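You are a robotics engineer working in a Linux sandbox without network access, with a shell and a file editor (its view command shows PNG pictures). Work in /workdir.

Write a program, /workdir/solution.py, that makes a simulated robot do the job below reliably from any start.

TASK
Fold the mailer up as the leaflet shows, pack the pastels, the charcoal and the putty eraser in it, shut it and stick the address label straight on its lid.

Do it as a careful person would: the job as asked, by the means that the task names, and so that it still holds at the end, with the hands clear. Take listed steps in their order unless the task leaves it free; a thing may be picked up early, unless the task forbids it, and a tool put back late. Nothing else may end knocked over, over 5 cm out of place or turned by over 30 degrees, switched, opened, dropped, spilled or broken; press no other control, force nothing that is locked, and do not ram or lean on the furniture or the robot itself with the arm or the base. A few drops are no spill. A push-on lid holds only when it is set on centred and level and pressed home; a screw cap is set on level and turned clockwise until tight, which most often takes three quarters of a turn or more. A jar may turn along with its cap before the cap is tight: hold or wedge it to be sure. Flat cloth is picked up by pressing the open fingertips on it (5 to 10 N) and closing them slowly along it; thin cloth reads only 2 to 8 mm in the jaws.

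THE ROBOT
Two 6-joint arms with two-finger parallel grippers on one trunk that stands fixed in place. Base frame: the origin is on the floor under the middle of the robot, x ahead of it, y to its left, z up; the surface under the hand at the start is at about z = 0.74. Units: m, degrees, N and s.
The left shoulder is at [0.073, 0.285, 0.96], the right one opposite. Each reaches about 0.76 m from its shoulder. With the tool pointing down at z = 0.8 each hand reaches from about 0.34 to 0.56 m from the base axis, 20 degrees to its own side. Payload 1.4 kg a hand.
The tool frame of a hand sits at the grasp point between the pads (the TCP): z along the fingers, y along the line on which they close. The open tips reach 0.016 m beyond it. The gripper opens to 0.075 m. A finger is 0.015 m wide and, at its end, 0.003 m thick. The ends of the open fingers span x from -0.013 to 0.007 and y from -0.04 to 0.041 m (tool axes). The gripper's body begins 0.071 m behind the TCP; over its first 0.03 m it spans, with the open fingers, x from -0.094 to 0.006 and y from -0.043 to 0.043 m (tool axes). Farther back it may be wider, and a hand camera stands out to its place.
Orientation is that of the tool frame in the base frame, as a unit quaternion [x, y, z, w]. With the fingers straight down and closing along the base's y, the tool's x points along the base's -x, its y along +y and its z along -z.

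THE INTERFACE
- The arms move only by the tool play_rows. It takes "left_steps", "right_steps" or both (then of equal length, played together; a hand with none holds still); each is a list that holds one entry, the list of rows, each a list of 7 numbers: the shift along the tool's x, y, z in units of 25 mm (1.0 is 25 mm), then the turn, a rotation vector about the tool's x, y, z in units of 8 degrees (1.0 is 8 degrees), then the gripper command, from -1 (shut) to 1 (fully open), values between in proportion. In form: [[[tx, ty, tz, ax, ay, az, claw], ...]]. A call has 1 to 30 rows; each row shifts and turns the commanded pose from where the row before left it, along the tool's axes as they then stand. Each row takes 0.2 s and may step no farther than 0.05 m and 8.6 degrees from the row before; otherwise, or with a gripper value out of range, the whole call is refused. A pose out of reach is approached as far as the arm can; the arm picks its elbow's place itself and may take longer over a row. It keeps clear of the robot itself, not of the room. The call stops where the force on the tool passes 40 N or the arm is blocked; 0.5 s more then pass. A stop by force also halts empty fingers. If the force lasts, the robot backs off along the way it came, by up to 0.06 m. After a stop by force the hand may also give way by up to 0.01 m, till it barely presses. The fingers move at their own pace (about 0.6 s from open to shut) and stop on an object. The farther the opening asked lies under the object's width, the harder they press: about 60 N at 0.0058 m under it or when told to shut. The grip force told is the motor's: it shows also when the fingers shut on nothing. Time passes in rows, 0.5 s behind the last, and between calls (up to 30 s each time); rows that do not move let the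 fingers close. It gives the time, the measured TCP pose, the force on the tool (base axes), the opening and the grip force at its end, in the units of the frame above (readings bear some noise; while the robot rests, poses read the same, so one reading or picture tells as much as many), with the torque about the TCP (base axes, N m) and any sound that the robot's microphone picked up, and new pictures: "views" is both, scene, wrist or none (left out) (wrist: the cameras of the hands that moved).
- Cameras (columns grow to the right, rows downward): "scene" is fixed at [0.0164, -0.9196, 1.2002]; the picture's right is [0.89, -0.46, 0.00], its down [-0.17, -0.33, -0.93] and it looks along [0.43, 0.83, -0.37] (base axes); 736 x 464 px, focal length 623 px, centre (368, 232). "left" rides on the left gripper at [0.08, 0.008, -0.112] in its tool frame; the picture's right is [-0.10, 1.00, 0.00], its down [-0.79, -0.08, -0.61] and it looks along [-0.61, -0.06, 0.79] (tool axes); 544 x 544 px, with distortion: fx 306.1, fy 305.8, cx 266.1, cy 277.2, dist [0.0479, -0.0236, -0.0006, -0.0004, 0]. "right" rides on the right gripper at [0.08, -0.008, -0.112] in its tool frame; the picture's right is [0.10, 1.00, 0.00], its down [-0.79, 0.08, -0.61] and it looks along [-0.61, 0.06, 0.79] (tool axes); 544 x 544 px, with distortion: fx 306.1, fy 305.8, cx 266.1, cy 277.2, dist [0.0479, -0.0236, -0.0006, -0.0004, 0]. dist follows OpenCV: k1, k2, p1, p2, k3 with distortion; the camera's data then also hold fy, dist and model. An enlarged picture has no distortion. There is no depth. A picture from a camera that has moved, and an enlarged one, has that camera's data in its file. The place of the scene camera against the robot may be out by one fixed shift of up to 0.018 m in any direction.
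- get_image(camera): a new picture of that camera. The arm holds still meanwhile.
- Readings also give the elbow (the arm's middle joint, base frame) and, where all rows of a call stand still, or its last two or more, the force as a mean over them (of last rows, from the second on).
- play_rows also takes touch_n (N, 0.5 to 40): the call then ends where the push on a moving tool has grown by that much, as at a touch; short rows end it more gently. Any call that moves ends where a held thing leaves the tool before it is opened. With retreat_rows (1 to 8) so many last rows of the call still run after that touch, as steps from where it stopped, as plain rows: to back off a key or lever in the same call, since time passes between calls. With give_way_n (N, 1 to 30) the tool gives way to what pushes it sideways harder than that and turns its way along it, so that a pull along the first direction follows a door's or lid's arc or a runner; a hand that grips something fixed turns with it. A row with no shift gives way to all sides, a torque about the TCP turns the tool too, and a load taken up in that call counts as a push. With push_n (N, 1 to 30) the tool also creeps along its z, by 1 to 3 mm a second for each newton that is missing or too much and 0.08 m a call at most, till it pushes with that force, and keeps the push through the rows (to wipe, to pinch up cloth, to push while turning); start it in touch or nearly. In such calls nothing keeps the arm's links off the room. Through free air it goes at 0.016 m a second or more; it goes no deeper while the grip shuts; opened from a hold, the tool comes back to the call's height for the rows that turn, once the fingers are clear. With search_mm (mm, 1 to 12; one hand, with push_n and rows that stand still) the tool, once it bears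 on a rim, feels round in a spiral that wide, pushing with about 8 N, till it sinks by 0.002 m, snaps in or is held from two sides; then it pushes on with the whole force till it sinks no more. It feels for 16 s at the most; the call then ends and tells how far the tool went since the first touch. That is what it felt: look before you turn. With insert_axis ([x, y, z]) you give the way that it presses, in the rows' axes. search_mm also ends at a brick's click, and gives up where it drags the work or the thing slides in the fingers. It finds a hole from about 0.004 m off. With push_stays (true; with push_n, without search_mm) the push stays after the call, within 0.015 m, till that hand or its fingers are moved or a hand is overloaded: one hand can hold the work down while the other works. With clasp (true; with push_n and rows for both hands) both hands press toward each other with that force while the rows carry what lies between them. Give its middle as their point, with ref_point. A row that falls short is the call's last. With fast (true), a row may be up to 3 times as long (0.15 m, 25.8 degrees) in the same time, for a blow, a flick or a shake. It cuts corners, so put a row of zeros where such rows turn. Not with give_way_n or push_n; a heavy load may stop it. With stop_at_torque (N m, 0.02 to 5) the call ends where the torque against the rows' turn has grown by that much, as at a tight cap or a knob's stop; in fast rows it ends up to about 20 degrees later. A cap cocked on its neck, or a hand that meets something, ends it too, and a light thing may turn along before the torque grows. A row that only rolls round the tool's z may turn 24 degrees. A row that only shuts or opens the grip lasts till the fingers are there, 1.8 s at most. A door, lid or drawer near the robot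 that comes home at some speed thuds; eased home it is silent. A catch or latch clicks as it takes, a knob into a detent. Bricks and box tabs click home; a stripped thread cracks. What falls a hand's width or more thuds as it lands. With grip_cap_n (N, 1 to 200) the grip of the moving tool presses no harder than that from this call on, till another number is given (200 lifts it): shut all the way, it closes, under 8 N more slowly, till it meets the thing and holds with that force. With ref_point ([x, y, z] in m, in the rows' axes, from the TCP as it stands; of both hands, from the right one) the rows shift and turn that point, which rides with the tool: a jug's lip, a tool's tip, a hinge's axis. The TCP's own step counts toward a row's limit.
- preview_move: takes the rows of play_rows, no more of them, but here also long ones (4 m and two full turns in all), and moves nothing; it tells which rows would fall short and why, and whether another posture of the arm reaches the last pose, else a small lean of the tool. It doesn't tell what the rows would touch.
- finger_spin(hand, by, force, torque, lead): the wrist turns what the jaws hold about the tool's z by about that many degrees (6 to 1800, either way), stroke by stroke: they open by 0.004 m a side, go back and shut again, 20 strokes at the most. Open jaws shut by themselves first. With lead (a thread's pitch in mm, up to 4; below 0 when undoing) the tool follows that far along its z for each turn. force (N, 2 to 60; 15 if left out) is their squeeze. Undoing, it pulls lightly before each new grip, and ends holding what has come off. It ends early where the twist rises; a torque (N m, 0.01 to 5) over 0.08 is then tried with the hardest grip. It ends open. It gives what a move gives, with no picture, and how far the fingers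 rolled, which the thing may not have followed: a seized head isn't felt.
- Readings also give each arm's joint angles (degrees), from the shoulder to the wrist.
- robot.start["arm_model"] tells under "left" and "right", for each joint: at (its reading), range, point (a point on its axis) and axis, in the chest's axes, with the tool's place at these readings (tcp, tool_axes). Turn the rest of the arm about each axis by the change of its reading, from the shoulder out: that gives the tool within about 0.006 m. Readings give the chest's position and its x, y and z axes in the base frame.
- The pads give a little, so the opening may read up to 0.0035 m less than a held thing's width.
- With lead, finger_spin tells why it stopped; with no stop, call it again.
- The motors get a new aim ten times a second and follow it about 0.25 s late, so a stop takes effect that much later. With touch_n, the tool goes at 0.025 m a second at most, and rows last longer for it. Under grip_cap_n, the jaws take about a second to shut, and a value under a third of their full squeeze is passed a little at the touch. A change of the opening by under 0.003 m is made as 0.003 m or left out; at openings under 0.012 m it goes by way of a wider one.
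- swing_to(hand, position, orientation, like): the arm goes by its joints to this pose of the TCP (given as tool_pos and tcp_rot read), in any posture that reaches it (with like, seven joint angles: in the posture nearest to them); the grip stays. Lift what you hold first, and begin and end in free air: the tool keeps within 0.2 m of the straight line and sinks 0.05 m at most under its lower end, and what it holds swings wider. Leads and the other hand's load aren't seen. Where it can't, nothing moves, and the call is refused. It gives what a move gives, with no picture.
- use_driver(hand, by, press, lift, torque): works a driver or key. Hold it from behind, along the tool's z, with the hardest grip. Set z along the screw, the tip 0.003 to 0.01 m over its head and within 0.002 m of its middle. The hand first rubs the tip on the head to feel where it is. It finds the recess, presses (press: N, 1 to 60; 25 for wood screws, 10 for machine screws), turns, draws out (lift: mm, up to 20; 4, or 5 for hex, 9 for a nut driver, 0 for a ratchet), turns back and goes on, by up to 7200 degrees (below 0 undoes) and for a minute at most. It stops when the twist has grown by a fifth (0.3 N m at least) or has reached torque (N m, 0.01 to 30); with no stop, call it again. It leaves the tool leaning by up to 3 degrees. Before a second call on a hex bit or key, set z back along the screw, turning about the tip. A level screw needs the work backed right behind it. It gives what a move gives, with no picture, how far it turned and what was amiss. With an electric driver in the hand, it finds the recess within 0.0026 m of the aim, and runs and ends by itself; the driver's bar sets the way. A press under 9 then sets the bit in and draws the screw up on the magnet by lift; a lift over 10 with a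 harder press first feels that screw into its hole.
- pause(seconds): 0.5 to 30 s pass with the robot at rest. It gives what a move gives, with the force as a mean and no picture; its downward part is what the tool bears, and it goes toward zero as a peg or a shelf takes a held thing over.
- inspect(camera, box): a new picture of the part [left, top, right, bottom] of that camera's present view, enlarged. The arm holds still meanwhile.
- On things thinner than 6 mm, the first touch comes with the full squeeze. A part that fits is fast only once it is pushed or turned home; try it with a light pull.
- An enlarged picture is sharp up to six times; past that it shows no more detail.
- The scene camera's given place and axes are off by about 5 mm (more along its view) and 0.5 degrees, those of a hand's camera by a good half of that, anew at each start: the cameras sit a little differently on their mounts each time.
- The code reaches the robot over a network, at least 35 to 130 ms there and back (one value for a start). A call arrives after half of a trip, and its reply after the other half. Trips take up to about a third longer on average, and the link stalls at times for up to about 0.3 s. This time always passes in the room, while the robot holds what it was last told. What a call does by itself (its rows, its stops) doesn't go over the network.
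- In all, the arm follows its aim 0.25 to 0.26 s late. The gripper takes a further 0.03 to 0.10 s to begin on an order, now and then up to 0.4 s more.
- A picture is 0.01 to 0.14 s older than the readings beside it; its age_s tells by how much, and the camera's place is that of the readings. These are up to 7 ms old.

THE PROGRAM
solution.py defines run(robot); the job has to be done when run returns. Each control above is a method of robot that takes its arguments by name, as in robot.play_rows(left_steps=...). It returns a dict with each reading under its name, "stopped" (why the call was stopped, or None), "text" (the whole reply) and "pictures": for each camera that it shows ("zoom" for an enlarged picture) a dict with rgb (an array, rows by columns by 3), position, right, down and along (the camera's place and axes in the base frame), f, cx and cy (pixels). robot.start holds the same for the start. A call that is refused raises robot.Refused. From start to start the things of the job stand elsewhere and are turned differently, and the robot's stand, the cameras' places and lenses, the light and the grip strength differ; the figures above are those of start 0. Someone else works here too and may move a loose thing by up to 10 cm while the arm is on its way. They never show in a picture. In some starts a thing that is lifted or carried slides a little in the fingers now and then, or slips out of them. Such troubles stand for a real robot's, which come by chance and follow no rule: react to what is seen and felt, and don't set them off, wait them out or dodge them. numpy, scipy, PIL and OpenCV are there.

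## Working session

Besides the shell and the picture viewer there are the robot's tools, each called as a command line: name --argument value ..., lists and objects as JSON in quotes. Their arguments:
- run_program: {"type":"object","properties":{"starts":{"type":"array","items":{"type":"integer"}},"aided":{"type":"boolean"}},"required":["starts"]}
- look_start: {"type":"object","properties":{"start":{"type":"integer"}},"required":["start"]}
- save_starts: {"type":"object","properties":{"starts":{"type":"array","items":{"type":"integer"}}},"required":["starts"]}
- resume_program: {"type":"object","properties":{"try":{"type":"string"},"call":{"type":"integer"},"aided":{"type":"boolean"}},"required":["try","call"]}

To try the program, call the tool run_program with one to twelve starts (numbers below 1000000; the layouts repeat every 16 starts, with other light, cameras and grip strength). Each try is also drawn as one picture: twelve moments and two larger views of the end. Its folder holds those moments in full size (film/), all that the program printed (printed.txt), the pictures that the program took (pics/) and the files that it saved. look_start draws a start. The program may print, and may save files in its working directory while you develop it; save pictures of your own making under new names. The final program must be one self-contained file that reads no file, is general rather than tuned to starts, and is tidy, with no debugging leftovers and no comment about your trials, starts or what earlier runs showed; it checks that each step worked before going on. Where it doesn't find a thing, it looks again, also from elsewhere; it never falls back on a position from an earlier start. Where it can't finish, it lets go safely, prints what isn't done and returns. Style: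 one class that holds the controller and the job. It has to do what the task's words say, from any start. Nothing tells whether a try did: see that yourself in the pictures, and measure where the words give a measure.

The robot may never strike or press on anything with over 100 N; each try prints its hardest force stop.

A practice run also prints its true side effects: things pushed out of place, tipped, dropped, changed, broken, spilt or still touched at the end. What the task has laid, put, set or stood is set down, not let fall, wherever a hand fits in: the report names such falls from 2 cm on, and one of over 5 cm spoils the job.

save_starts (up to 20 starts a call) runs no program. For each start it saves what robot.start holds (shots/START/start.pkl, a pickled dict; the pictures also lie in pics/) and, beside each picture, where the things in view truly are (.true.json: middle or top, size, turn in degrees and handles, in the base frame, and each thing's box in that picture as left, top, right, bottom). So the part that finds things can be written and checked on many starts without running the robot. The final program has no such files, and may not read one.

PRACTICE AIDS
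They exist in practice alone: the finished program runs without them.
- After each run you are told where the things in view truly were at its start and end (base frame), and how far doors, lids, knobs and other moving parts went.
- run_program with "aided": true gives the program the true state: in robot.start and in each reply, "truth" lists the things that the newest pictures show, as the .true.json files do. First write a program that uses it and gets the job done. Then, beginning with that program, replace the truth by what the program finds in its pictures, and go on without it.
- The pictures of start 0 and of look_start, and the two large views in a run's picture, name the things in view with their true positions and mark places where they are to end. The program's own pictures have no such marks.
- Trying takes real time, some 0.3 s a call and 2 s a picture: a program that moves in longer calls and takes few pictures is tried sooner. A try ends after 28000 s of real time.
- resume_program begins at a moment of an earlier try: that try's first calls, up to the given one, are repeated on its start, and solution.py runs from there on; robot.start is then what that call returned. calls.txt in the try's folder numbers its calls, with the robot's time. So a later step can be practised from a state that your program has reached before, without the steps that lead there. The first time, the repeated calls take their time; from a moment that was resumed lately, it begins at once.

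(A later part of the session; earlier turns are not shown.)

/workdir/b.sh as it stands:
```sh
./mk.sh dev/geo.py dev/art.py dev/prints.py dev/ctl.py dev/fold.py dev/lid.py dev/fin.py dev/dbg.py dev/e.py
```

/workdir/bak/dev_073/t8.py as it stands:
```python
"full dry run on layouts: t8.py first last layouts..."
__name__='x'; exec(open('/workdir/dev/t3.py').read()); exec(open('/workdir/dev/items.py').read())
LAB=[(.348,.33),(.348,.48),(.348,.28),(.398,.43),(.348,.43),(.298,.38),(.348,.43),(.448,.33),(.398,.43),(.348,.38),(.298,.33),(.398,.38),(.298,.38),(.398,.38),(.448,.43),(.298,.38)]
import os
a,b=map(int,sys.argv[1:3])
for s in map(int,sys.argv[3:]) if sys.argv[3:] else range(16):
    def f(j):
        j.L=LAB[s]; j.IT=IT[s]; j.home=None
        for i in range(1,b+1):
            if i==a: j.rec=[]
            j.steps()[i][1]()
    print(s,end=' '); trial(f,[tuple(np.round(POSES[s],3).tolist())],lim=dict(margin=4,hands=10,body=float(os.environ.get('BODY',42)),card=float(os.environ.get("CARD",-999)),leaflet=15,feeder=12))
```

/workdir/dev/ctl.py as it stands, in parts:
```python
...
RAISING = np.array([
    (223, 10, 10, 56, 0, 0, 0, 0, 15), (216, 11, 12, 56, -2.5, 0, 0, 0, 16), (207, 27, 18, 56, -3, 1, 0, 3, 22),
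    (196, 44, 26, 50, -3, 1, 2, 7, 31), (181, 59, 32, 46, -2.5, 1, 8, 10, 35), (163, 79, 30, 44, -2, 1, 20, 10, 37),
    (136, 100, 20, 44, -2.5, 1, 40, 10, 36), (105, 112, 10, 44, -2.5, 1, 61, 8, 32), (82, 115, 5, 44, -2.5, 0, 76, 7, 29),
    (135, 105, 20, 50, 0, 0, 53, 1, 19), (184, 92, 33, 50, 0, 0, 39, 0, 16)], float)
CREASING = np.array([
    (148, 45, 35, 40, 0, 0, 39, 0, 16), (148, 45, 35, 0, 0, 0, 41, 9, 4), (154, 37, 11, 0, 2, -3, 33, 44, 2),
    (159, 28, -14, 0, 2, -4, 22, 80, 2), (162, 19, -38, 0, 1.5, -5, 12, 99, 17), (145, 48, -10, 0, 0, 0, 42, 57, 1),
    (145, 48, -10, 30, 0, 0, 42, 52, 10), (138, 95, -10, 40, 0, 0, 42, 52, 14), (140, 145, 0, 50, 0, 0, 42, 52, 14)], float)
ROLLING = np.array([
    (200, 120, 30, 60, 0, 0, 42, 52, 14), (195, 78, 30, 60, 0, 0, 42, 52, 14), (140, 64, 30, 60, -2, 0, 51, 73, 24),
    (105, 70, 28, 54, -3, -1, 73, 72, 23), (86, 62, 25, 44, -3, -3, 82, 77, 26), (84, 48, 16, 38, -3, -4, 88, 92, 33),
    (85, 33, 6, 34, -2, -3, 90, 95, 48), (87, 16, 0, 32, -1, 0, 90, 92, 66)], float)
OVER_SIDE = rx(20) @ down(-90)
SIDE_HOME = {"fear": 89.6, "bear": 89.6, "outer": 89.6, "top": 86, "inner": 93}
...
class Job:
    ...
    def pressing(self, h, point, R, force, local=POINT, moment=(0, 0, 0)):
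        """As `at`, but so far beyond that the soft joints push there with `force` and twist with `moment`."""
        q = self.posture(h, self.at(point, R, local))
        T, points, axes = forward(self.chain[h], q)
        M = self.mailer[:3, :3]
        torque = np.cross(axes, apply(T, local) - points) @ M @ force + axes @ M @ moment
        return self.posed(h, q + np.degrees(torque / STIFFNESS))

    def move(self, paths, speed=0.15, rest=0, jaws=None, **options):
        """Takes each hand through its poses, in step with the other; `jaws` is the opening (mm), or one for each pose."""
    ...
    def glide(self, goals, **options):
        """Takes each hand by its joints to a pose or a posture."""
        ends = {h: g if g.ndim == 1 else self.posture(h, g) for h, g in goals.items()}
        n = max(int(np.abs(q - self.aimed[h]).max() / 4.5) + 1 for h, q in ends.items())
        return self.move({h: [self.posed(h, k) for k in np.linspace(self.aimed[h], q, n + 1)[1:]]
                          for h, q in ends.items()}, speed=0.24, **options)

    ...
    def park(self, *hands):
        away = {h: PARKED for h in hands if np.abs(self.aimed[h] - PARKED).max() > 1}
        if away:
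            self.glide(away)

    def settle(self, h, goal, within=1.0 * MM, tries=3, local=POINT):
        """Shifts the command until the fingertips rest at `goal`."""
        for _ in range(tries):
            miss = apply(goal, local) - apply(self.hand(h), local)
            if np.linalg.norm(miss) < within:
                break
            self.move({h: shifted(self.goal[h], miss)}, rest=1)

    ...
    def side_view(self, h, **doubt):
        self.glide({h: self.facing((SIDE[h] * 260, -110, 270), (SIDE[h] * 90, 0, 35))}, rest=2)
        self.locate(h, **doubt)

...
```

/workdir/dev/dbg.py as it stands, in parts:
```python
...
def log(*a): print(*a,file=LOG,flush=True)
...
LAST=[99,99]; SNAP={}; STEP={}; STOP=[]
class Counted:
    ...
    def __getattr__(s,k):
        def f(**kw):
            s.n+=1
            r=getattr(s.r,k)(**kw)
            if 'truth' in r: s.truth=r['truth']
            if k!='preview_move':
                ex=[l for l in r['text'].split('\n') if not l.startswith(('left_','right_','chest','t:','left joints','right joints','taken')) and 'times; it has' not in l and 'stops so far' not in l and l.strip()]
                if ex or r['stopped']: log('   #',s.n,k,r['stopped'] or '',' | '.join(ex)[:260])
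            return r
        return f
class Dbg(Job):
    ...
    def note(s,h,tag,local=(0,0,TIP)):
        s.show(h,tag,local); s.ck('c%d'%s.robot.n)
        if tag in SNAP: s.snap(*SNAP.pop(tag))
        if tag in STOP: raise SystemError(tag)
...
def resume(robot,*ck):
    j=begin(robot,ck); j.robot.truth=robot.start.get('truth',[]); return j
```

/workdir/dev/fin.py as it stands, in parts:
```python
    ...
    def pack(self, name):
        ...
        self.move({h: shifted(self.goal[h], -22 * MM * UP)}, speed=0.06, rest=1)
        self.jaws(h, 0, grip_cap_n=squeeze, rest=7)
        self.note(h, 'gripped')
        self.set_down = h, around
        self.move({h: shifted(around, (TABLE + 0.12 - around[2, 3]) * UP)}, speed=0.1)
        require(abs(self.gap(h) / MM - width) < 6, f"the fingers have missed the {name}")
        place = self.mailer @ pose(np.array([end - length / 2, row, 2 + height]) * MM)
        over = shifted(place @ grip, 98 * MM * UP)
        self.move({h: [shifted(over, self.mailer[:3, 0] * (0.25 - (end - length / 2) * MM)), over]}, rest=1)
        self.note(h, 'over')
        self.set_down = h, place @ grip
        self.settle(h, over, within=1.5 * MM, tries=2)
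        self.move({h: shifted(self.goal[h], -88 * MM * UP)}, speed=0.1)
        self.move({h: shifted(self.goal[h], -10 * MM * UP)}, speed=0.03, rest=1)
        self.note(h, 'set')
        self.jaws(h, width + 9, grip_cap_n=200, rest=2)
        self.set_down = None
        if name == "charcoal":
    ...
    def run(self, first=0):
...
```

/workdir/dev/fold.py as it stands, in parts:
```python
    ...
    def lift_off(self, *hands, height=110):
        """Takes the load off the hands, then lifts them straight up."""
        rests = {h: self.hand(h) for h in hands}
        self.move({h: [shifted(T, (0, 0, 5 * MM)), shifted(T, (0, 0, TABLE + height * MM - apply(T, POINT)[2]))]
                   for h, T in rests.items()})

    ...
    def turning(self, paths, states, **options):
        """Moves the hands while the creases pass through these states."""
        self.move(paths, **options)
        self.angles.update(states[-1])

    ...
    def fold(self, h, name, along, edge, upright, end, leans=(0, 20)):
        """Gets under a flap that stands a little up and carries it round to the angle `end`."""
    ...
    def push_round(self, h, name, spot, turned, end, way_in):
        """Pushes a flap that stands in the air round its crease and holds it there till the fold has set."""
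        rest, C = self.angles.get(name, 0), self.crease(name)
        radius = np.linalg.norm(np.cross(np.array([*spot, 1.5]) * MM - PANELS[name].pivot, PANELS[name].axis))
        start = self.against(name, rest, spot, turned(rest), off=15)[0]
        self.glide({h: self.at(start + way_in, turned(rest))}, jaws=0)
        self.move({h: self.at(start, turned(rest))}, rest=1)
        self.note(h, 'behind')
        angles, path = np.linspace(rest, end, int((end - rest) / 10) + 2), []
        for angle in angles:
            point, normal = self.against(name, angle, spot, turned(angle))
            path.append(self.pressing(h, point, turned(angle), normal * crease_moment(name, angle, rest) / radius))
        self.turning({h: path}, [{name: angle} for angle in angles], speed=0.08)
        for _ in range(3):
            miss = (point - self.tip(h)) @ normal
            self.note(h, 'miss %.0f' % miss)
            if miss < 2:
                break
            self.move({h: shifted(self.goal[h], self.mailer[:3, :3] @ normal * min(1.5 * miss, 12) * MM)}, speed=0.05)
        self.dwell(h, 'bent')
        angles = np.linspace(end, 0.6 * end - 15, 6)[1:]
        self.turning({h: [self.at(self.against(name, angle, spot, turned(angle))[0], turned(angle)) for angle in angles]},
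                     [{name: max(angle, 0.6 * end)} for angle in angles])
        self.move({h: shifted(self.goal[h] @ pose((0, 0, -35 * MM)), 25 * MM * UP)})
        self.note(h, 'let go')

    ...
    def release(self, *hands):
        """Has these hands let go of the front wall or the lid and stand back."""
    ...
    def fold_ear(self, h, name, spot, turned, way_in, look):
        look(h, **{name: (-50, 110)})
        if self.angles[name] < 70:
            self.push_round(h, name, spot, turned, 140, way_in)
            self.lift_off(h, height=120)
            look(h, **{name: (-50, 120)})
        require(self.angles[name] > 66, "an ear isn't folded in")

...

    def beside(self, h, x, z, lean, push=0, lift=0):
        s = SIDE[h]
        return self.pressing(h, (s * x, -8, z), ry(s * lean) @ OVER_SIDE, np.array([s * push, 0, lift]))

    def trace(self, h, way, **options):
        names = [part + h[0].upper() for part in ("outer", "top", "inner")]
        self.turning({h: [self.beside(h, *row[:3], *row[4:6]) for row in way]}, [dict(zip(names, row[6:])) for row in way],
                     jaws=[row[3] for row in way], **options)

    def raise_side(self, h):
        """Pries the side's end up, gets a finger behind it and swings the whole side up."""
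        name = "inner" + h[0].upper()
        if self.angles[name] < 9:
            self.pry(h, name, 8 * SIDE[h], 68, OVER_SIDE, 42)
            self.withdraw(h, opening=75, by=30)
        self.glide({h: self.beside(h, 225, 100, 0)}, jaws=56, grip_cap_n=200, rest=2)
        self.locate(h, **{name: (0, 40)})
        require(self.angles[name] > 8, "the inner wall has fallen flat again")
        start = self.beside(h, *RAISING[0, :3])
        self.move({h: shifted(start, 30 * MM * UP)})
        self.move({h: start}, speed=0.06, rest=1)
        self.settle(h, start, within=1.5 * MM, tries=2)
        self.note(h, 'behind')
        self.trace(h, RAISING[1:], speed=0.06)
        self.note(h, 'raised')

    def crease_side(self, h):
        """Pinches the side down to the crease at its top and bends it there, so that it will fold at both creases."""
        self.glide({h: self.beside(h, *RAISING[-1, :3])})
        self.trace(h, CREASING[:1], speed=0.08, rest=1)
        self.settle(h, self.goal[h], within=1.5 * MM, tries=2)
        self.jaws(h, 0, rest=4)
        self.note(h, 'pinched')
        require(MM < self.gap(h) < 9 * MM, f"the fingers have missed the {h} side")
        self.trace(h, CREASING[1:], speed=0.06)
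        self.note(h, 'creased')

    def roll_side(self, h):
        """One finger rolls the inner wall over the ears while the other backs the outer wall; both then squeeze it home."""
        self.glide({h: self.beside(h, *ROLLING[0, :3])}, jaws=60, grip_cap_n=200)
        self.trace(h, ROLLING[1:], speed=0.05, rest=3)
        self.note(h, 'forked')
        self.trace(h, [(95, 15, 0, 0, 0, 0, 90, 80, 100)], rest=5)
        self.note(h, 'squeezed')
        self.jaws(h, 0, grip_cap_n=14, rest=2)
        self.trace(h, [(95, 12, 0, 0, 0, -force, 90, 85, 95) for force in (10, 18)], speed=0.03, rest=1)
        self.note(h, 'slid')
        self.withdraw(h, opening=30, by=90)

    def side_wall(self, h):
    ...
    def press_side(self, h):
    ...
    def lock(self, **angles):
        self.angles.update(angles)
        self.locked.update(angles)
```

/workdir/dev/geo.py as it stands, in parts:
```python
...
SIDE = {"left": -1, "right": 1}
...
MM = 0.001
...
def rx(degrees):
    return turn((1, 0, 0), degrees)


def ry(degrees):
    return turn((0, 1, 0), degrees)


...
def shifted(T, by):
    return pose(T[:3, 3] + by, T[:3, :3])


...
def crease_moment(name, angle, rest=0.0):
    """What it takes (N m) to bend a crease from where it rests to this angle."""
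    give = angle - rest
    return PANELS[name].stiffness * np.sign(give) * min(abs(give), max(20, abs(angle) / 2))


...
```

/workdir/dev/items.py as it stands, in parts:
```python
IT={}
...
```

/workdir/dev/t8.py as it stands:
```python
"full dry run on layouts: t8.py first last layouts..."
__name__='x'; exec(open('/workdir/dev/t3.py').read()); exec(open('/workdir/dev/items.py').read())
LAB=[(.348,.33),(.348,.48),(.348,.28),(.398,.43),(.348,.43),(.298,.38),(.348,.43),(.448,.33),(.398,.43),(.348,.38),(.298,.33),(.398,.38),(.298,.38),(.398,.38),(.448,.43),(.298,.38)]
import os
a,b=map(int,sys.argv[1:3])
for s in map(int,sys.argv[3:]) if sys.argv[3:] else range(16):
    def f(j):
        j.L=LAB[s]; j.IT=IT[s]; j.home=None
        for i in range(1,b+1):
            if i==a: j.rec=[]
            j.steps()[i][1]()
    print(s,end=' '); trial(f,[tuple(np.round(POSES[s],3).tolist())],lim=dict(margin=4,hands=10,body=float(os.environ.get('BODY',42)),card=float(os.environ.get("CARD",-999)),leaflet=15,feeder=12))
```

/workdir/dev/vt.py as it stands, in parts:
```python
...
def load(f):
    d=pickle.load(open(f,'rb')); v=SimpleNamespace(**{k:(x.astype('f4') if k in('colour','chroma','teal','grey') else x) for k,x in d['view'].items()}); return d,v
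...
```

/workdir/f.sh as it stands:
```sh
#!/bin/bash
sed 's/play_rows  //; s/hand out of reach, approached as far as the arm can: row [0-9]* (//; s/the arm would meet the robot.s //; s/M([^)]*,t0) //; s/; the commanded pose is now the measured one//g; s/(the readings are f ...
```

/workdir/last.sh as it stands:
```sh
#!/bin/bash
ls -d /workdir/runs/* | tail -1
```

```bash
cd /workdir; python3 - <<'E'
s=open('dev/ctl.py').read()
s=s.replace("(223, 10, 10, 56, 0, 0, 0, 0, 15), (216, 11, 12, 56, -2.5, 0, 0, 0, 16), (207, 27, 18, 56, -3, 1, 0, 3, 22),","(215, 7, 2, 72, 0, 0, 0, 0, 15), (207, 8, 4, 72, -2.5, 0, 0, 0, 16), (203, 25, 13, 64, -3, 1, 0, 3, 22),").replace("(196, 44, 26, 50,","(195, 44, 25, 54,")
open('dev/ctl.py','w').write(s)
s=open('dev/fold.py').read()
s=s.replace("self.beside(h, 225, 100, 0)}, jaws=56","self.beside(h, 225, 100, 0)}, jaws=72")
open('dev/fold.py','w').write(s)
E
./b.sh; for k in 6 7; do python3 dev/t8.py $k $k 2 10 2>&1 | cut -c1-120; done; sed -n 1,200p dev/t3.py | grep -n "hands" | cut -c1-300
```

```text
built
2 (0.336, -0.048, -61.728)
10 (0.3, 0.011, -94.736)
   feeder 7 push_round:612<fold_ear<back_ear<side l
   feeder 10 raise_side:799<side_wall<side l
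   leaflet 5 release:641<side r
   leaflet 14 release:642<side r
2 (0.336, -0.048, -61.728)
   hands 0 trace:785<crease_side<side_wall<side 
10 (0.3, 0.011, -94.736)
   hands 0 trace:785<crease_side<side_wall<side 
```

```bash
cd /workdir; python3 - <<'E'
s=open('dev/ctl.py').read()
s=s.replace("(154, 37, 11, 0, 2, -3, 33, 44, 2)","(155, 35, 14, 0, 2, -3, 31, 43, 2)").replace("(159, 28, -14, 0, 2, -4, 22, 80, 2), (162, 19, -38, 0, 1.5, -5, 12, 99, 17)","(160, 23, -7, 0, 2, -4, 18, 77, 2), (163, 12, -28, 0, 1.5, -4, 6, 96, 16)")
open('dev/ctl.py','w').write(s)
s=open('dev/t8.py').read()
s=s.replace("hands=10","hands=float(os.environ.get('HANDS',10))")
open('dev/t8.py','w').write(s)
E
./b.sh; for k in 6 7; do HANDS=40 python3 dev/t8.py $k $k 2 1 2>&1 | cut -c1-120; done
```

```text
built
2 (0.336, -0.048, -61.728)
1 (0.401, 0.117, -87.878)
   feeder 10 raise_side:799<side_wall<side l
2 (0.336, -0.048, -61.728)
   hands 35 pry:482<raise_side<side_wall<side 
   hands 34 withdraw:534<raise_side<side_wall<side 
   hands 21 withdraw:535<raise_side<side_wall<side 
   hands 29 trace:785<crease_side<side_wall<side 
1 (0.401, 0.117, -87.878)
   hands 33 pry:482<raise_side<side_wall<side 
   hands 34 withdraw:534<raise_side<side_wall<side 
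   hands 21 withdraw:535<raise_side<side_wall<side 
   hands 37 raise_side:794<side_wall<side 
   hands 29 trace:785<crease_side<side_wall<side 
```

```bash
cd /workdir; cat > dev/e.py <<'E'
def exp(robot):
    j=resume(robot,'070_start2','c223'); LAST[:]=12,1
    STEP.update({10:3,8:2,7:1}); h='right'
    j.lift_off(h); j.clicks=0
    j.side_wall(h); j.press_side(h); STEP.update({10:0,8:4,7:0})
    assert j.clicks
    j.lock(front=89.4, back=89.5, **{p+'R':a for p,a in SIDE_HOME.items()}); j.park(h); j.release('left'); j.side_view(h,lid=(-40,30))
    j.run(7)
E
./b.sh
```

```text
built
```

resume_program --try "070_start2" --call 223 --aided true

```text
start 2: the program ran to its end; ended at 889 s after 154 calls; force stops 1, the hardest at 51 N; side effects: kit charcoal is still touched; picture: runs/074_start2/film.png
truly, at the start (base frame, m): mailer middle [0.336, -0.048, 0.741], turned -62.0 degrees; pastels middle [0.386, -0.415, 0.757], turned -84.0 degrees; mailer inside top [0.34, -0.046, 0.743], turned -62.0 degrees; charcoal middle [0.311, -0.418, 0.756], turned -90.0 degrees; putty eraser middle [0.248, -0.431, 0.756], turned -79.0 degrees; label middle [0.348, 0.28, 0.815], turned -90.0 degrees; mailer front wall middle [0.253, -0.093, 0.741], turned to 0.0 degrees (shut 90.0, open 0.0); mailer left front ear middle [0.197, 0.015, 0.741], turned to -0.0 degrees (shut 90.0, open 0.0); mailer left outer wall middle [0.273, 0.07, 0.741], turned to -0.0 degrees (shut 90.0, open 0.0); mailer left wall top middle [0.254, 0.104, 0.741], turned to 0.0 degrees (shut 90.0, open 0.0); mailer back wall middle [0.42, -0.003, 0.741], turned to -0.0 degrees (shut 90.0, open 0.0); mailer left back ear middle [0.361, 0.103, 0.741], turned to 0.0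 degrees (shut 90.0, open 0.0); mailer left inner wall middle [0.236, 0.138, 0.741], turned to 0.0 degrees (shut 90.0, open 0.0); mailer right front ear middle [0.312, -0.199, 0.741], turned to -0.0 degrees (shut 90.0, open 0.0); mailer right outer wall middle [0.4, -0.166, 0.741], turned to -0.0 degrees (shut 90.0, open 0.0); picking board middle [0.321, -0.418, 0.744], turned -87.0 degrees
truly, at the end (base frame, m): mailer middle [0.38, -0.019, 0.741], turned -89.0 degrees; pastels middle [0.386, -0.415, 0.757], turned -84.0 degrees; mailer inside top [0.384, -0.019, 0.743], turned -89.0 degrees; charcoal middle [0.315, -0.421, 0.846], turned -90.0 degrees; putty eraser middle [0.248, -0.431, 0.756], turned -79.0 degrees; label middle [0.348, 0.28, 0.815], turned -90.0 degrees; picking board middle [0.321, -0.418, 0.744], turned -87.0 degrees; label feeder middle [0.374, 0.28, 0.777], turned -90.0 degrees; folded orange t-shirt middle [0.372, 0.485, 0.771], turned -89.0 degrees; folded orange t-shirt middle [0.381, 0.478, 0.75], turned -91.0 degrees; mailer left lid wing middle [0.459, 0.096, 0.866], turned to -1.3 degrees (shut 90.0, open 0.0); mailer right wall top middle [0.382, -0.114, 0.813], turned to 87.2 degrees (shut 90.0, open 0.0); mailer leaflet middle [0.63, -0.435, 0.873], turned -90.0 degrees; mailer right outer wall middle [0.382, -0.117, 0.777], turned to 89.6 degrees (shut 90.0, open 0.0); mailer right lid wing middle [0.463, -0.131, 0.866], turned to -1.1 degrees (shut 90.0, open 0.0); mailer right inner wall middle [0.381, -0.11, 0.778], turned to 92.2 degrees (shut 90.0, open 0.0)
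truly, parts that move: mailer front wall turns from 90 (shut) to 0 (open) degrees: 0 at the start, 0 to 90.3 on the way, 89.9 at the end; mailer left front ear turns from 90 (shut) to 0 (open) degrees: -0 at the start, -0 to 103.2 on the way, 89.6 at the end; mailer left outer wall turns from 90 (shut) to 0 (open) degrees: -0 at the start, -0 to 90.6 on the way, 89.6 at the end; mailer left wall top turns from 90 (shut) to 0 (open) degrees: 0 at the start, -0.3 to 98.2 on the way, 88.8 at the end; mailer back wall turns from 90 (shut) to 0 (open) degrees: -0 at the start, -0 to 92.3 on the way, 89.4 at the end; mailer left back ear turns from 90 (shut) to 0 (open) degrees: 0 at the start, -5.9 to 172 on the way, 90 at the end; mailer left inner wall turns from 90 (shut) to 0 (open) degrees: 0 at the start, 0 to 108 on the way, 90.6 at the end; mailer right front ear turns from 90 (shut) to 0 (open) degrees: -0 at the start, -0 to 103.5 on the way, 89.8 at the end
Trouble: stopped in row 22 (left hand): the force on the tool passed its limit at 51 N (the readings are from after the stop); the commanded pose is now the measured one
Trouble: the right hand can't reach [ 0.336 -0.378  0.86 ]: [-18.   8. 123.  54.  96. 125.]
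```

```bash
cd /workdir; cat $(./last.sh)/log.txt | ./f.sh 150
```

```text
227 SEE r 0.92/188 mv -0.2,0.7,-0.0 err 8,4,-1 lid=-29(-24) innerR=14 bearL=0(-6)
231 behind r p 214.1,-7.7,7.3 d -3,2,-1 F 1,-1,2 g72 bearR=91
232 st0 r p 177.5,-7.7,48.9 d -15,-2,12 F 3,0,-2 g55 innerR=30 topR=4
233 st1 r p 110.3,-9.3,109.7 d -3,2,2 F 2,-0,-2 g46 innerR=42 outerR=41 topR=11
234 st2 r p 117.1,-9.0,110.5 d -5,2,3 F -0,1,2 g49 innerR=24 outerR=47 topR=3
235 st3 r p 166.6,-8.4,104.4 d -3,1,1 F -1,-3,0 g49 innerR=22 outerR=33 topR=1
235 raised r p 187.2,-9.0,91.6 d -3,2,0 F -1,-3,0 g49 
240 pinched r p 157.0,-9.3,41.6 d -9,6,6 F 7,-6,5 g3 innerR=8 lid=-27 topR=17 wingL=1
241 st0 r p 160.3,-10.5,32.8 d 1,-0,-1 F 1,3,0 g2 back=92 innerR=7 outerR=25 topR=46
242 st1 r p 164.1,-10.3,11.9 d -2,-1,-3 F 2,2,9 g3 innerR=19 outerR=7 topR=94
243 st2 r p 131.0,-8.9,45.2 d -1,1,0 F -3,4,-1 g31 innerR=18 outerR=30 topR=49
244 st3 r p 114.9,-6.3,142.9 d -1,-1,2 F -1,-0,-2 g50 topR=48
244 creased r p 140.1,-6.7,143.1 d -1,-1,2 F -1,-0,-2 g50 
246 st0 r p 172.5,-10.1,92.9 d -3,2,-0 F 1,-1,2 g59 
247 st1 r p 110.0,-13.1,81.9 d -0,4,-0 F 1,-0,2 g59 innerR=28 outerR=46 topR=72
248 st2 r p 75.4,-12.6,84.0 d -0,3,2 F 2,-2,-2 g55 outerR=65
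249 st3 r p 64.1,-13.1,73.9 d -1,2,-2 F 9,-5,13 g44 front=86 outerR=83 topR=71
250 st4 r p 61.2,-12.6,55.5 d 0,-0,-2 F -0,1,2 g38 back=91 fearR=98 innerR=45 lid=-26 outerR=90 topR=81
251 st5 r p 63.9,-12.0,35.2 d 0,0,-1 F 0,-2,3 g34 fearR=92 innerR=49 topR=98
252 st6 r p 67.0,-11.4,17.8 d 2,3,-1 F 1,-3,3 g30 innerR=61
252 forked r p 82.1,-11.2,17.3 d 2,2,-1 F 1,-3,3 g30 
253 squeezed r p 92.3,-11.4,16.5 d 3,3,-1 F 0,-1,8 g8 bearR=90 fearR=90 innerR=112 topR=68
   # 255 heard: click, click
255 slid r p 93.6,-12.6,10.4 d 9,-14,-7 F -0,-3,25 g9 front=87 innerR=99 topR=81
260 pressed r p 96.5,-10.7,68.2 d -10,-13,-11 F 2,-1,26 g0 innerR=92 topR=88
267 SEE r 0.82/323 mv -2.5,0.3,-1.2 err 6,3,-2 lid=-21
===== 7 roll in the other side call 267 t 638.8 00:53:40
271 pinched r p 46.7,-59.9,47.0 d -2,0,1 F 2,-1,1 g3 front=89 lid=-22 topR=87
273 clamped r p 46.1,-61.4,44.4 d 15,-10,-6 F -3,1,20 g3 
275 SEE l 0.78/284 mv -1.3,-2.5,-0.3 err 8,5,-1 bearL=-4
277 behind l p -134.3,93.1,49.3 d 3,-5,-10 F -2,-5,2 g0 
278 miss -24 l p -61.0,53.1,61.1 d 1,-6,-5 F -4,-5,3 g0 back=88 bearL=172
279 bent l p -60.7,53.5,61.3 d 1,-7,-5 F -3,-5,2 g0 
281 let go l p -136.0,24.6,89.9 d -2,-13,-4 F 2,2,-1 g0 bearL=104
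284 SEE l 0.78/290 mv -1.0,0.1,-0.2 err 7,5,-2 bearL=103
288 SEE l 0.92/132 mv -0.1,1.3,-0.3 err 6,6,-2 
293 down l p -252.2,-11.7,-2.4 d -21,-20,-9 F 0,-2,25 g74 
294 pinned l p -179.2,-10.6,-1.6 d -22,-22,-15 F 1,-1,23 g72 
296 pried l p -167.4,-8.8,-5.1 d 25,-5,-23 F -1,-2,20 g52 
300 SEE l 0.92/130 mv 2.0,-0.0,-0.9 err 7,5,-1 
304 down l p -249.9,-12.5,-2.7 d -21,-22,-9 F 1,-4,25 g74 
305 pinned l p -176.9,-11.3,-1.2 d -21,-24,-16 F 1,-2,24 g72 
307 pried l p -172.2,-12.9,-1.8 d 32,-3,-27 F -4,-3,25 g65 innerL=40
308 held l p -199.9,-6.8,21.7 d 28,-4,-31 F -4,-2,25 g65 
312 SEE l 0.92/171 mv -1.5,0.7,-0.0 err 5,5,-2 innerL=19
316 behind l p -214.3,-8.4,6.0 d 3,-7,-3 F 1,3,0 g72 innerL=19
318 raised l p -187.6,-5.1,91.3 d 4,-3,1 F 1,4,-1 g50 innerL=22 outerL=33 topL=1
323 pinched l p -162.8,-5.1,35.9 d 16,-11,4 F -9,2,5 g3 M(0.366,-0.087,0.743,-91.0,t1) front=90 innerL=29 outerL=24 topL=8
324 st0 l p -165.1,-1.5,14.6 d 2,-11,-7 F -5,-4,2 g2 front=89 innerL=25 outerL=6 topL=88
325 st1 l p -117.1,0.5,147.4 d 0,-9,-2 F 3,3,-0 g48 innerL=21 topL=44 wingL=-1
325 creased l p -141.3,-0.4,147.4 d 0,-9,-2 F 3,3,-0 g48 
   # 327 play_rows stopped in row 22 (left hand): the force on the tool passed its limit at 51 N  stopped in row 22 (left hand): the force on the tool
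327 TROUBLE stopped in row 22 (left hand): the force on the tool passed its limit at 51 N  ['side:1435', 'side_wall:1404', 'roll_side:1386', 'trace:13
333 SEE l 0.76/258 mv 2.5,-4.0,1.1 err 7,3,-1 fearL=94(90) outerL=48 innerL=23
335 SEE l 0.72/290 mv 0.3,-0.9,-0.1 err 7,2,-1 
338 forked l p -82.3,-7.7,16.0 d -1,0,1 F 0,1,3 g32 bearL=90 innerL=60 outerL=89 topL=98
339 squeezed l p -93.7,-8.2,14.0 d -2,-0,1 F -2,-2,8 g8 innerL=108 outerL=90 topL=72
   # 341 heard: click, click
341 slid l p -94.0,-9.2,7.0 d -7,-12,-8 F -2,-0,21 g9 innerL=99 topL=82
349 pressed l p -97.7,-6.5,64.5 d 16,-9,-15 F -2,-1,29 g0 back=89 innerL=91 lid=-21 topL=89
353 SEE l 0.76/305 mv 1.6,0.6,-0.2 err 8,2,-1 lid=-23
===== 8 set the mailer ready call 353 t 842.4 01:01:08
357 pinched r p 45.0,-61.3,48.2 d -0,2,-1 F -0,0,2 g3 
359 clamped r p 50.5,-63.0,45.6 d 13,-9,-10 F 1,-2,24 g3 front=90
364 SEE r 0.80/275 mv 0.4,-2.2,0.4 err 7,8,-1 lid=-21
===== 9 pack the charcoal call 364 t 866.7 01:01:38
366 SIGHT charcoal 0.41 359,-425,-86 true 311,-418,756,-90,0
368 SIGHT charcoal 0.85 307,-425,-92 true 311,-418,756,-90,0
372 SIGHT charcoal 0.73 311,-427,-92 true 311,-418,756,-90,0
376 gripped r p 392.9,-78.3,13.0 d -0,2,-2 F -1,-2,1 g32 
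377 TROUBLE the right hand can't reach [ 0.336 -0.378  0.86 ]: [-18.   8. 123.  54.  96. 125.] ['pack:1627', 'move:784', 'plan:815']
EXC SystemError('troubles') ['exp:1928', 'run:1804', 'attempt:1771', 'tried:1766', 'troubled:1843']
```

```bash
cd /workdir; grep -h ' miss ' runs/0[5-7]*/log.txt | ./f.sh 130 | tail -22; grep -n "stiffness" dev/geo.py | head; grep -n "^STIFFNESS" dev/geo.py
```

```text
156 miss -13 l p -64.0,42.5,52.5 d 1,5,0 F -0,-2,2 g0 
156 miss -12 l p -65.7,40.2,50.8 d 2,8,1 F -1,-4,3 g0 back=91 bearL=155 lid=-31
219 miss -13 r p 63.9,39.6,50.7 d -3,7,3 F 2,-4,2 g0 back=90 bearR=151
120 miss -15 r p 60.9,-45.1,29.5 d -3,-6,4 F 0,3,-2 g0 fearR=172
122 miss -6 l p -60.1,-32.6,36.7 d 0,-19,-3 F -0,2,0 g0 fearL=150
142 miss -15 r p 60.3,-45.1,30.3 d -4,-7,4 F 1,5,-2 g0 fearR=172
187 miss -10 r p 66.7,41.3,48.5 d -1,10,3 F 1,-4,2 g0 back=91 bearR=152 lid=-25 wingL=2
188 miss -9 r p 67.1,40.7,48.5 d -2,11,3 F 1,-5,2 g0 back=90 bearR=150 lid=-24
192 miss -10 r p 67.6,39.8,49.3 d -2,9,2 F 2,-5,2 g0 back=92 bearR=151 lid=-26 wingL=1
263 miss -24 l p -62.6,54.8,63.4 d 1,-7,-7 F -3,-4,2 g0 back=57 bearL=125
278 miss -24 l p -61.0,53.1,61.1 d 1,-6,-5 F -4,-5,3 g0 back=88 bearL=172
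152:                                       stiffness=0.058 * np.ptp(on_crease) if parent else 0,
174:    return PANELS[name].stiffness * np.sign(give) * min(abs(give), max(20, abs(angle) / 2))
392:STIFFNESS = np.array([250, 300, 300, 18, 13, 11])
```

```bash
cd /workdir; python3 - <<'E'
s=open('dev/fold.py').read()
s=s.replace("normal * crease_moment(name, angle, rest) / radius","normal * crease_moment(name, min(angle - rest, 50)) / radius").replace("self.push_round(h, name, spot, turned, 140, way_in)","self.push_round(h, name, spot, turned, 138, way_in)")
s=s.replace('''    def beside(self, h, x, z, lean, push=0, lift=0):
        s = SIDE[h]
        return self.pressing(h, (s * x, -8, z), ry(s * lean) @ OVER_SIDE, np.array([s * push, 0, lift]))

    def trace(self, h, way, **options):
        names = [part + h[0].upper() for part in ("outer", "top", "inner")]
        self.turning({h: [self.beside(h, *row[:3], *row[4:6]) for row in way]}, [dict(zip(names, row[6:])) for row in way],
                     jaws=[row[3] for row in way], **options)
''','''    def beside(self, h, x, z, lean, push=0, lift=0, deep=False):
        """A pose over a side; in a `deep` one the whole inner wall fits between the fingers."""
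        s, (y, R) = SIDE[h], (-22, rx(-10) @ OVER_SIDE) if deep else (-8, OVER_SIDE)
        return self.pressing(h, (s * x, y, z), ry(s * lean) @ R, np.array([s * push, 0, lift]))

    def trace(self, h, way, deep=False, **options):
        names = [part + h[0].upper() for part in ("outer", "top", "inner")]
        self.turning({h: [self.beside(h, *row[:3], *row[4:6], deep) for row in way]},
                     [dict(zip(names, row[6:])) for row in way], jaws=[row[3] for row in way], **options)
''')
s=s.replace('''        self.glide({h: self.beside(h, *RAISING[-1, :3])})
        self.trace(h, CREASING[:1], speed=0.08, rest=1)
        self.settle(h, self.goal[h], within=1.5 * MM, tries=2)
''','''        self.glide({h: self.beside(h, *RAISING[-1, :3], deep=True)})
        self.trace(h, CREASING[:1], deep=True, speed=0.08, rest=1)
        self.note(h, 'inserted')
        self.settle(h, self.goal[h], within=2 * MM, tries=1)
''').replace("self.trace(h, CREASING[1:], speed=0.06)","self.trace(h, CREASING[1:], deep=True, speed=0.06)").replace("self.trace(h, ROLLING[1:], speed=0.05, rest=3)","self.trace(h, ROLLING[1:], speed=0.045, rest=3)")
open('dev/fold.py','w').write(s)
s=open('dev/ctl.py').read()
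s=s.replace("(184, 92, 33, 50, 0, 0, 39, 0, 16)","(188, 90, 34, 50, 0, 0, 33, 0, 22)").replace("(148, 45, 35, 40, 0, 0, 39, 0, 16), (148, 45, 35, 0, 0, 0, 41, 9, 4), (155, 35, 14,","(152, 39, 35, 36, 0, 0, 33, 0, 22), (152, 39, 35, 0, 0, 0, 34, 15, 5), (157, 31, 14,").replace("(160, 23, -7,","(161, 22, -7,")
s=s.replace("42, 52, 10)","31, 50, 18)").replace("42, 52, 14)","31, 50, 18)")
open('dev/ctl.py','w').write(s)
E
./b.sh; for k in 6 7; do HANDS=20 CARD=8 python3 dev/t8.py $k $k 2 10 2>&1 | grep -v 'card.* \(inner\|top\|bear\|front\)[LR]*$' | grep -v 'true_up\|pry:\|withdraw:' | cut -c1-120; done; python3 dev/t8.py 8 11 2>&1 | cut -c1-150; cat dev/items.py | cut -c1-600
```

```text
built
2 (0.336, -0.048, -61.728)
   card -3 side:868 l wingL
   card 1 raise_side:795<side_wall<side r fearR
   card -19 jaws:269<roll_side<side_wall<side r fearR
10 (0.3, 0.011, -94.736)
   feeder 7 push_round:612<fold_ear<back_ear<side l
   card -1 side:868 r wingR
   card 6 raise_side:795<side_wall<side l fearL
   feeder 10 raise_side:800<side_wall<side l
   card -19 jaws:269<roll_side<side_wall<side l fearL
   leaflet 5 release:641<side r
   leaflet 14 release:642<side r
2 (0.336, -0.048, -61.728)
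   card 4 raise_side:795<side_wall<side l fearL
   card -19 jaws:269<roll_side<side_wall<side l fearL
10 (0.3, 0.011, -94.736)
   card 6 raise_side:795<side_wall<side r fearR
   card -19 jaws:269<roll_side<side_wall<side r fearR
0 (0.307, -0.049, -68.116)
1 (0.401, 0.117, -87.878)
2 (0.336, -0.048, -61.728)
   body 41 pack:1054 r
3 (0.345, 0.098, -106.266)
4 (0.277, 0.12, -95.356)
5 (0.252, 0.032, -71.665)
6 (0.304, 0.042, -72.652)
7 (0.454, -0.063, -57.168)
   margin 3 pack:1058 r[-19  66  28  85  82 -91]
8 (0.415, 0.09, -89.86)
9 (0.294, 0.007, -95.764)
10 (0.3, 0.011, -94.736)
11 (0.353, 0.055, -93.757)
12 (0.253, 0.022, -95.526)
   body 39 pack:1047 r
   body 29 pack:1048 r
   body 34 pack:1052 r
   body 25 pack:1054 r
   body 40 jaws:269<pack r
13 (0.376, 0.023, -98.997)
14 (0.439, 0.079, -70.661)
15 (0.332, 0.062, -100.452)
   body 39 pack:1054 r
IT={}
for s in range(16):
    for f in glob.glob(f'/workdir/shots/{s}/pics/*.true.json'):
        for k in json.load(open(f))['things']:
            if k['name'] in('pastels','charcoal','putty eraser','picking board','mailer leaflet'): IT.setdefault(s,{})[k['name']]=(*k['centre'][:2],k['yaw'])
```

```bash
cd /workdir; sed -n '/^JOINTS/,$p' dev/geo.py | head -90; python3 - <<'E'
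import pickle,glob,json,numpy as np
s=pickle.load(open('/workdir/shots/0/start.pkl','rb'))
for h in('right',): print([(j['range']) for j in s['arm_model'][h]['joints']] if 'joints' in s['arm_model'][h] else s['arm_model'][h].keys())
exec(open('/workdir/dev/items.py').read())
for s in IT: print(s,' '.join('%s(%.0f,%.0f,%.0f)'%(k[:2],v[0]*1000,v[1]*1000,v[2]) for k,v in sorted(IT[s].items()) if k[0]!='m'))
E
```

```text
JOINTS = [0, 1, 3, 4, 5, 6]
# An arm's errors: joint offsets, sag per N m of weight (joints 2 to 4), shift and tilt of its foot, shift of its hand.
ERROR_MEAN = np.r_[np.zeros(6), 0, 0.3, 0.38, np.zeros(9)]
ERROR_SPREAD = np.r_[0.8, 0.8, 1.5, 2.5, 2.5, 2.5, 0.04, 0.08, 0.2, [4 * MM] * 3, [0.005] * 3, [0.7 * MM] * 3]
PLAY = np.array([0.11, 0.05, 0, 0, 0.05, 0.05])
STIFFNESS = np.array([250, 300, 300, 18, 13, 11])


def make_chain(model, chest):
    axes = unit(np.array(model["axis"])[JOINTS])
    cross = [np.cross(np.eye(3), a) for a in axes]
    return SimpleNamespace(at=np.array(model["at"])[JOINTS], limits=np.array(model["range"])[JOINTS], axes=axes,
                           points=np.array(model["point"])[JOINTS] + chest, cross=[(K, K @ K) for K in cross],
                           tool=pose(model["tcp"] + chest, Rotation.from_matrix(np.transpose(model["tool_axes"])).as_matrix()))


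def forward(chain, q):
    """The tool's pose, and a point on each joint's axis with that axis."""
    R, t, points, axes = np.eye(3), np.zeros(3), [], []
    for angle, point, axis, (K, KK) in zip(np.radians(q - chain.at), chain.points, chain.axes, chain.cross):
        points.append(R @ point + t)
        axes.append(R @ axis)
        R = R + R @ (np.sin(angle) * K + (1 - np.cos(angle)) * KK)
        t = points[-1] - R @ point
    return pose(t, R) @ chain.tool, np.array(points), np.array(axes)


def true_forward(chain, errors, q):
    T, P, A = forward(chain, q)
    masses = np.array([0.9, 0.46, 0.4, 0.7, 1.3])
    places = np.array([(P[2] + P[3]) / 2, (P[3] + P[4]) / 2, P[5], apply(T, (-0.04, 0, -0.1)), (P[1] + P[2]) / 2])
    bent = q + errors[:6]
    for j, part in ((1, slice(0, 5)), (2, slice(0, 4)), (3, slice(1, 4))):
        arm = masses[part] @ (places[part] - P[j])
        bent[j] -= errors[5 + j] * 9.81 * (A[j, 0] * arm[1] - A[j, 1] * arm[0])
    foot = pose(chain.points[0])
    return foot @ twist(errors[9:15]) @ inv(foot) @ forward(chain, bent)[0] @ pose(errors[15:18])


def any_inverse(chain, errors, goal):
    """As `inverse`, from postures that point the arm at the goal."""
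    reach = goal[:3, 3] - 0.2 * goal[:3, 2] - chain.points[0]
    swing = chain.axes[0, 2] * np.degrees(np.arctan2(reach[1], reach[0]))
    for roll in (0, -90, 90):
        q, margin = inverse(chain, errors, goal, (swing, 20, 95, 60, 90, roll))
        if margin > 0:
            break
    return q, margin


def inverse(chain, errors, goal, q):
    """Joint readings that bring the hand to `goal`, and how many degrees they stay within the joints' ends."""
    q = np.array(q, float)
    for _ in range(25):
        T = true_forward(chain, errors, q)
        miss = np.r_[goal[:3, 3] - T[:3, 3], 0.2 * cv2.Rodrigues(goal[:3, :3] @ T[:3, :3].T)[0].ravel()]
        if np.linalg.norm(miss) < 5e-5:
            return q, min((q - chain.limits[:, 0]).min(), (chain.limits[:, 1] - q).min())
        T, P, A = forward(chain, q)
        J = np.vstack([np.cross(A, T[:3, 3] - P).T, 0.2 * A.T])
        step = np.degrees(np.linalg.solve(J.T @ J + 1e-5 * np.eye(6), J.T @ miss))
        q += step * min(1, 25 / np.abs(step).max())
        q[2] = max(q[2], 1)
    return q, -99
dict_keys(['at', 'range', 'point', 'axis', 'slides', 'tcp', 'tool_axes'])
0 ch(354,-392,-87) pa(428,-384,-81) pi(364,-391,-84) pu(291,-409,-76)
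1 ch(366,-250,-117) pa(435,-280,-111) pi(376,-254,-114) pu(304,-233,-106)
2 ch(311,-418,-90) pa(386,-415,-84) pi(321,-418,-87) pu(248,-431,-79)
3 ch(427,-336,-102) pa(501,-347,-96) pi(437,-337,-99) pu(362,-336,-91)
4 ch(347,-323,-113) pa(418,-348,-107) pi(356,-326,-110) pu(283,-311,-102)
5 ch(320,-311,-73) pa(391,-285,-67) pi(329,-307,-70) pu(263,-342,-62)
6 ch(351,-353,-97) pa(426,-358,-91) pi(361,-354,-94) pu(286,-359,-86)
7 ch(471,-442,-114) pa(541,-469,-108) pi(480,-446,-111) pu(408,-429,-103)
8 ch(399,-300,-129) pa(460,-344,-123) pi(407,-306,-126) pu(341,-271,-118)
9 ch(388,-332,-92) pa(463,-331,-86) pi(398,-332,-89) pu(325,-344,-81)
10 ch(315,-430,-97) pa(390,-435,-91) pu(251,-436,-86)
11 ch(363,-362,-94) pa(438,-364,-88) pi(373,-362,-91) pu(299,-371,-83)
12 ch(295,-401,-96) pa(370,-406,-90) pi(305,-402,-93) pu(231,-408,-85)
13 ch(429,-317,-79) pa(502,-299,-73) pi(439,-315,-76) pu(369,-342,-68)
14 ch(442,-278,-108) pa(515,-298,-102) pi(452,-281,-105) pu(378,-271,-97)
15 ch(309,-342,-90) pa(384,-338,-84) pi(319,-342,-87) pu(245,-356,-79)
```

```bash
cd /workdir; python3 - <<'E'
s=open('dev/fin.py').read()
s=s.replace('''        self.move({h: [shifted(over, self.mailer[:3, 0] * (0.25 - (end - length / 2) * MM)), over]}, rest=1)
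''','''        self.glide({h: shifted(over, self.mailer[:3, 0] * (0.28 - (end - length / 2) * MM))})
        self.move({h: over}, rest=1)
''')
open('dev/fin.py','w').write(s)
s=open('dev/dbg.py').read()
s=s.replace("            return r\n        return f","            elif 'short' in r['text']: log('   #',s.n,'preview',r['text'][-230:].replace('\\n',' '))\n            return r\n        return f")
open('dev/dbg.py','w').write(s)
E
cat > dev/e.py <<'E'
def exp(robot):
    j=resume(robot,'074_start2','9'); LAST[:]=99,2
    j.run(9)
E
./b.sh
```

```text
built
```

resume_program --try "074_start2" --call 364 --aided true

```text
start 2: the program ran to its end; ended at 979 s after 64 calls; force stops 1, the hardest at 51 N; side effects: kit mailer right dust is still touched; picture: runs/075_start2/film.png
truly, at the start (base frame, m): mailer middle [0.336, -0.048, 0.741], turned -62.0 degrees; pastels middle [0.386, -0.415, 0.757], turned -84.0 degrees; mailer inside top [0.34, -0.046, 0.743], turned -62.0 degrees; charcoal middle [0.311, -0.418, 0.756], turned -90.0 degrees; putty eraser middle [0.248, -0.431, 0.756], turned -79.0 degrees; label middle [0.348, 0.28, 0.815], turned -90.0 degrees; mailer front wall middle [0.253, -0.093, 0.741], turned to 0.0 degrees (shut 90.0, open 0.0); mailer left front ear middle [0.197, 0.015, 0.741], turned to -0.0 degrees (shut 90.0, open 0.0); mailer left outer wall middle [0.273, 0.07, 0.741], turned to -0.0 degrees (shut 90.0, open 0.0); mailer left wall top middle [0.254, 0.104, 0.741], turned to 0.0 degrees (shut 90.0, open 0.0); mailer back wall middle [0.42, -0.003, 0.741], turned to -0.0 degrees (shut 90.0, open 0.0); mailer left back ear middle [0.361, 0.103, 0.741], turned to 0.0 degrees (shut 90.0, open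 0.0); mailer left inner wall middle [0.236, 0.138, 0.741], turned to 0.0 degrees (shut 90.0, open 0.0); mailer right front ear middle [0.312, -0.199, 0.741], turned to -0.0 degrees (shut 90.0, open 0.0); mailer right outer wall middle [0.4, -0.166, 0.741], turned to -0.0 degrees (shut 90.0, open 0.0); picking board middle [0.321, -0.418, 0.744], turned -87.0 degrees
truly, at the end (base frame, m): mailer middle [0.306, -0.009, 0.768], turned -41.0 degrees; pastels middle [0.386, -0.415, 0.757], turned -84.0 degrees; mailer inside top [0.308, -0.006, 0.768], turned -41.0 degrees; charcoal middle [0.328, 0.026, 0.758], turned 139.0 degrees; putty eraser middle [0.248, -0.431, 0.756], turned -79.0 degrees; label middle [0.348, 0.28, 0.815], turned -90.0 degrees; mailer right back ear middle [0.407, -0.037, 0.784], turned to 89.5 degrees (shut 90.0, open 0.0); mailer right outer wall middle [0.391, -0.061, 0.8], turned to 89.6 degrees (shut 90.0, open 0.0); mailer right inner wall middle [0.386, -0.056, 0.801], turned to 92.3 degrees (shut 90.0, open 0.0); mailer right wall top middle [0.399, -0.046, 0.832], turned to 87.1 degrees (shut 90.0, open 0.0); mailer right front ear middle [0.369, -0.081, 0.814], turned to 89.8 degrees (shut 90.0, open 0.0); mailer right lid wing middle [0.476, 0.016, 0.84], turned to -1.4 degrees (shut 90.0, open 0.0); mailer back wall middle [0.35, 0.043, 0.773], turned to 90.0 degrees (shut 90.0, open 0.0); mailer front wall middle [0.282, -0.037, 0.827], turned to 89.9 degrees (shut 90.0, open 0.0); mailer lid middle [0.39, 0.089, 0.841], turned to -23.4 degrees (shut 90.0, open 0.0); mailer left inner wall middle [0.247, 0.063, 0.8], turned to 90.9 degrees (shut 90.0, open 0.0)
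truly, parts that move: mailer front wall turns from 90 (shut) to 0 (open) degrees: 0 at the start, 0 to 90.3 on the way, 89.9 at the end; mailer left front ear turns from 90 (shut) to 0 (open) degrees: -0 at the start, -0 to 103.2 on the way, 89.6 at the end; mailer left outer wall turns from 90 (shut) to 0 (open) degrees: -0 at the start, -0 to 90.6 on the way, 89.6 at the end; mailer left wall top turns from 90 (shut) to 0 (open) degrees: 0 at the start, -0.3 to 98.2 on the way, 88.8 at the end; mailer back wall turns from 90 (shut) to 0 (open) degrees: -0 at the start, -0 to 92.3 on the way, 90 at the end; mailer left back ear turns from 90 (shut) to 0 (open) degrees: 0 at the start, -5.9 to 172 on the way, 90 at the end; mailer left inner wall turns from 90 (shut) to 0 (open) degrees: 0 at the start, 0 to 108 on the way, 90.9 at the end; mailer right front ear turns from 90 (shut) to 0 (open) degrees: -0 at the start, -0 to 103.5 on the way, 89.8 at the end
Trouble: the charcoal has been moved
Trouble: the charcoal isn't in the mailer
Trouble: the charcoal has been moved
```

```bash
cd /workdir; cat $(./last.sh)/log.txt | ./f.sh 200
```

```text
===== 9 pack the charcoal call 364 t 866.7 01:15:31
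366 SIGHT charcoal 0.41 359,-425,-86 true 311,-418,756,-90,0
368 SIGHT charcoal 0.85 308,-424,-92 true 311,-418,756,-90,0
372 SIGHT charcoal 0.51 311,-424,-92 true 311,-418,756,-90,0
372 TROUBLE the charcoal has been moved ['pack:1617', 'require:681']
378 SEE r 0.81/286 mv 0.8,0.2,-0.3 err 7,8,-1 lid=-22
380 SIGHT charcoal 0.42 359,-425,-86 true 311,-418,756,-90,0
382 SIGHT charcoal 0.84 307,-425,-92 true 311,-418,756,-90,0
386 SIGHT charcoal 0.74 311,-427,-92 true 311,-418,756,-90,0
390 gripped r p 390.4,-77.1,12.1 d 0,2,-0 F -1,-1,-0 g32 
394 over r p 8.8,8.1,103.7 d 1,-0,1 F 4,-5,-2 g32 
396 set r p 12.8,4.8,5.7 d -3,3,1 F 0,-0,3 g32 
400 nudged r p -0.9,18.5,7.9 d 1,3,1 F 4,-4,0 g0 
404 SEE r 0.76/292 mv -3.5,2.7,-0.2 err 4,8,-1 lid=-21
406 SIGHT charcoal 0.49 426,-29,91 true 418,-19,751,92,0
406 TROUBLE the charcoal isn't in the mailer ['pack:1643', 'require:681']
412 SEE r 0.85/297 mv 3.7,1.5,0.1 err 8,9,-1 lid=-21
414 SIGHT charcoal 0.42 358,-426,-86 true 418,-19,751,92,0
416 SIGHT charcoal 0.40 355,-426,-86 true 418,-19,751,92,0
418 SIGHT charcoal 0.40 653,-318,7 true 418,-19,751,92,0
420 SIGHT charcoal 0.53 562,-667,-22 true 418,-19,751,92,0
422 SIGHT charcoal 0.44 432,-646,-2 true 418,-19,751,92,0
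424 SIGHT charcoal 0.86 424,-35,91 true 418,-19,751,92,0
428 SIGHT charcoal 0.22 451,-16,74 true 328,26,758,139,27
428 TROUBLE the charcoal has been moved ['pack:1617', 'require:681']
EXC SystemError('troubles') ['exp:1927', 'run:1807', 'attempt:1774', 'tried:1769', 'troubled:1847']
```

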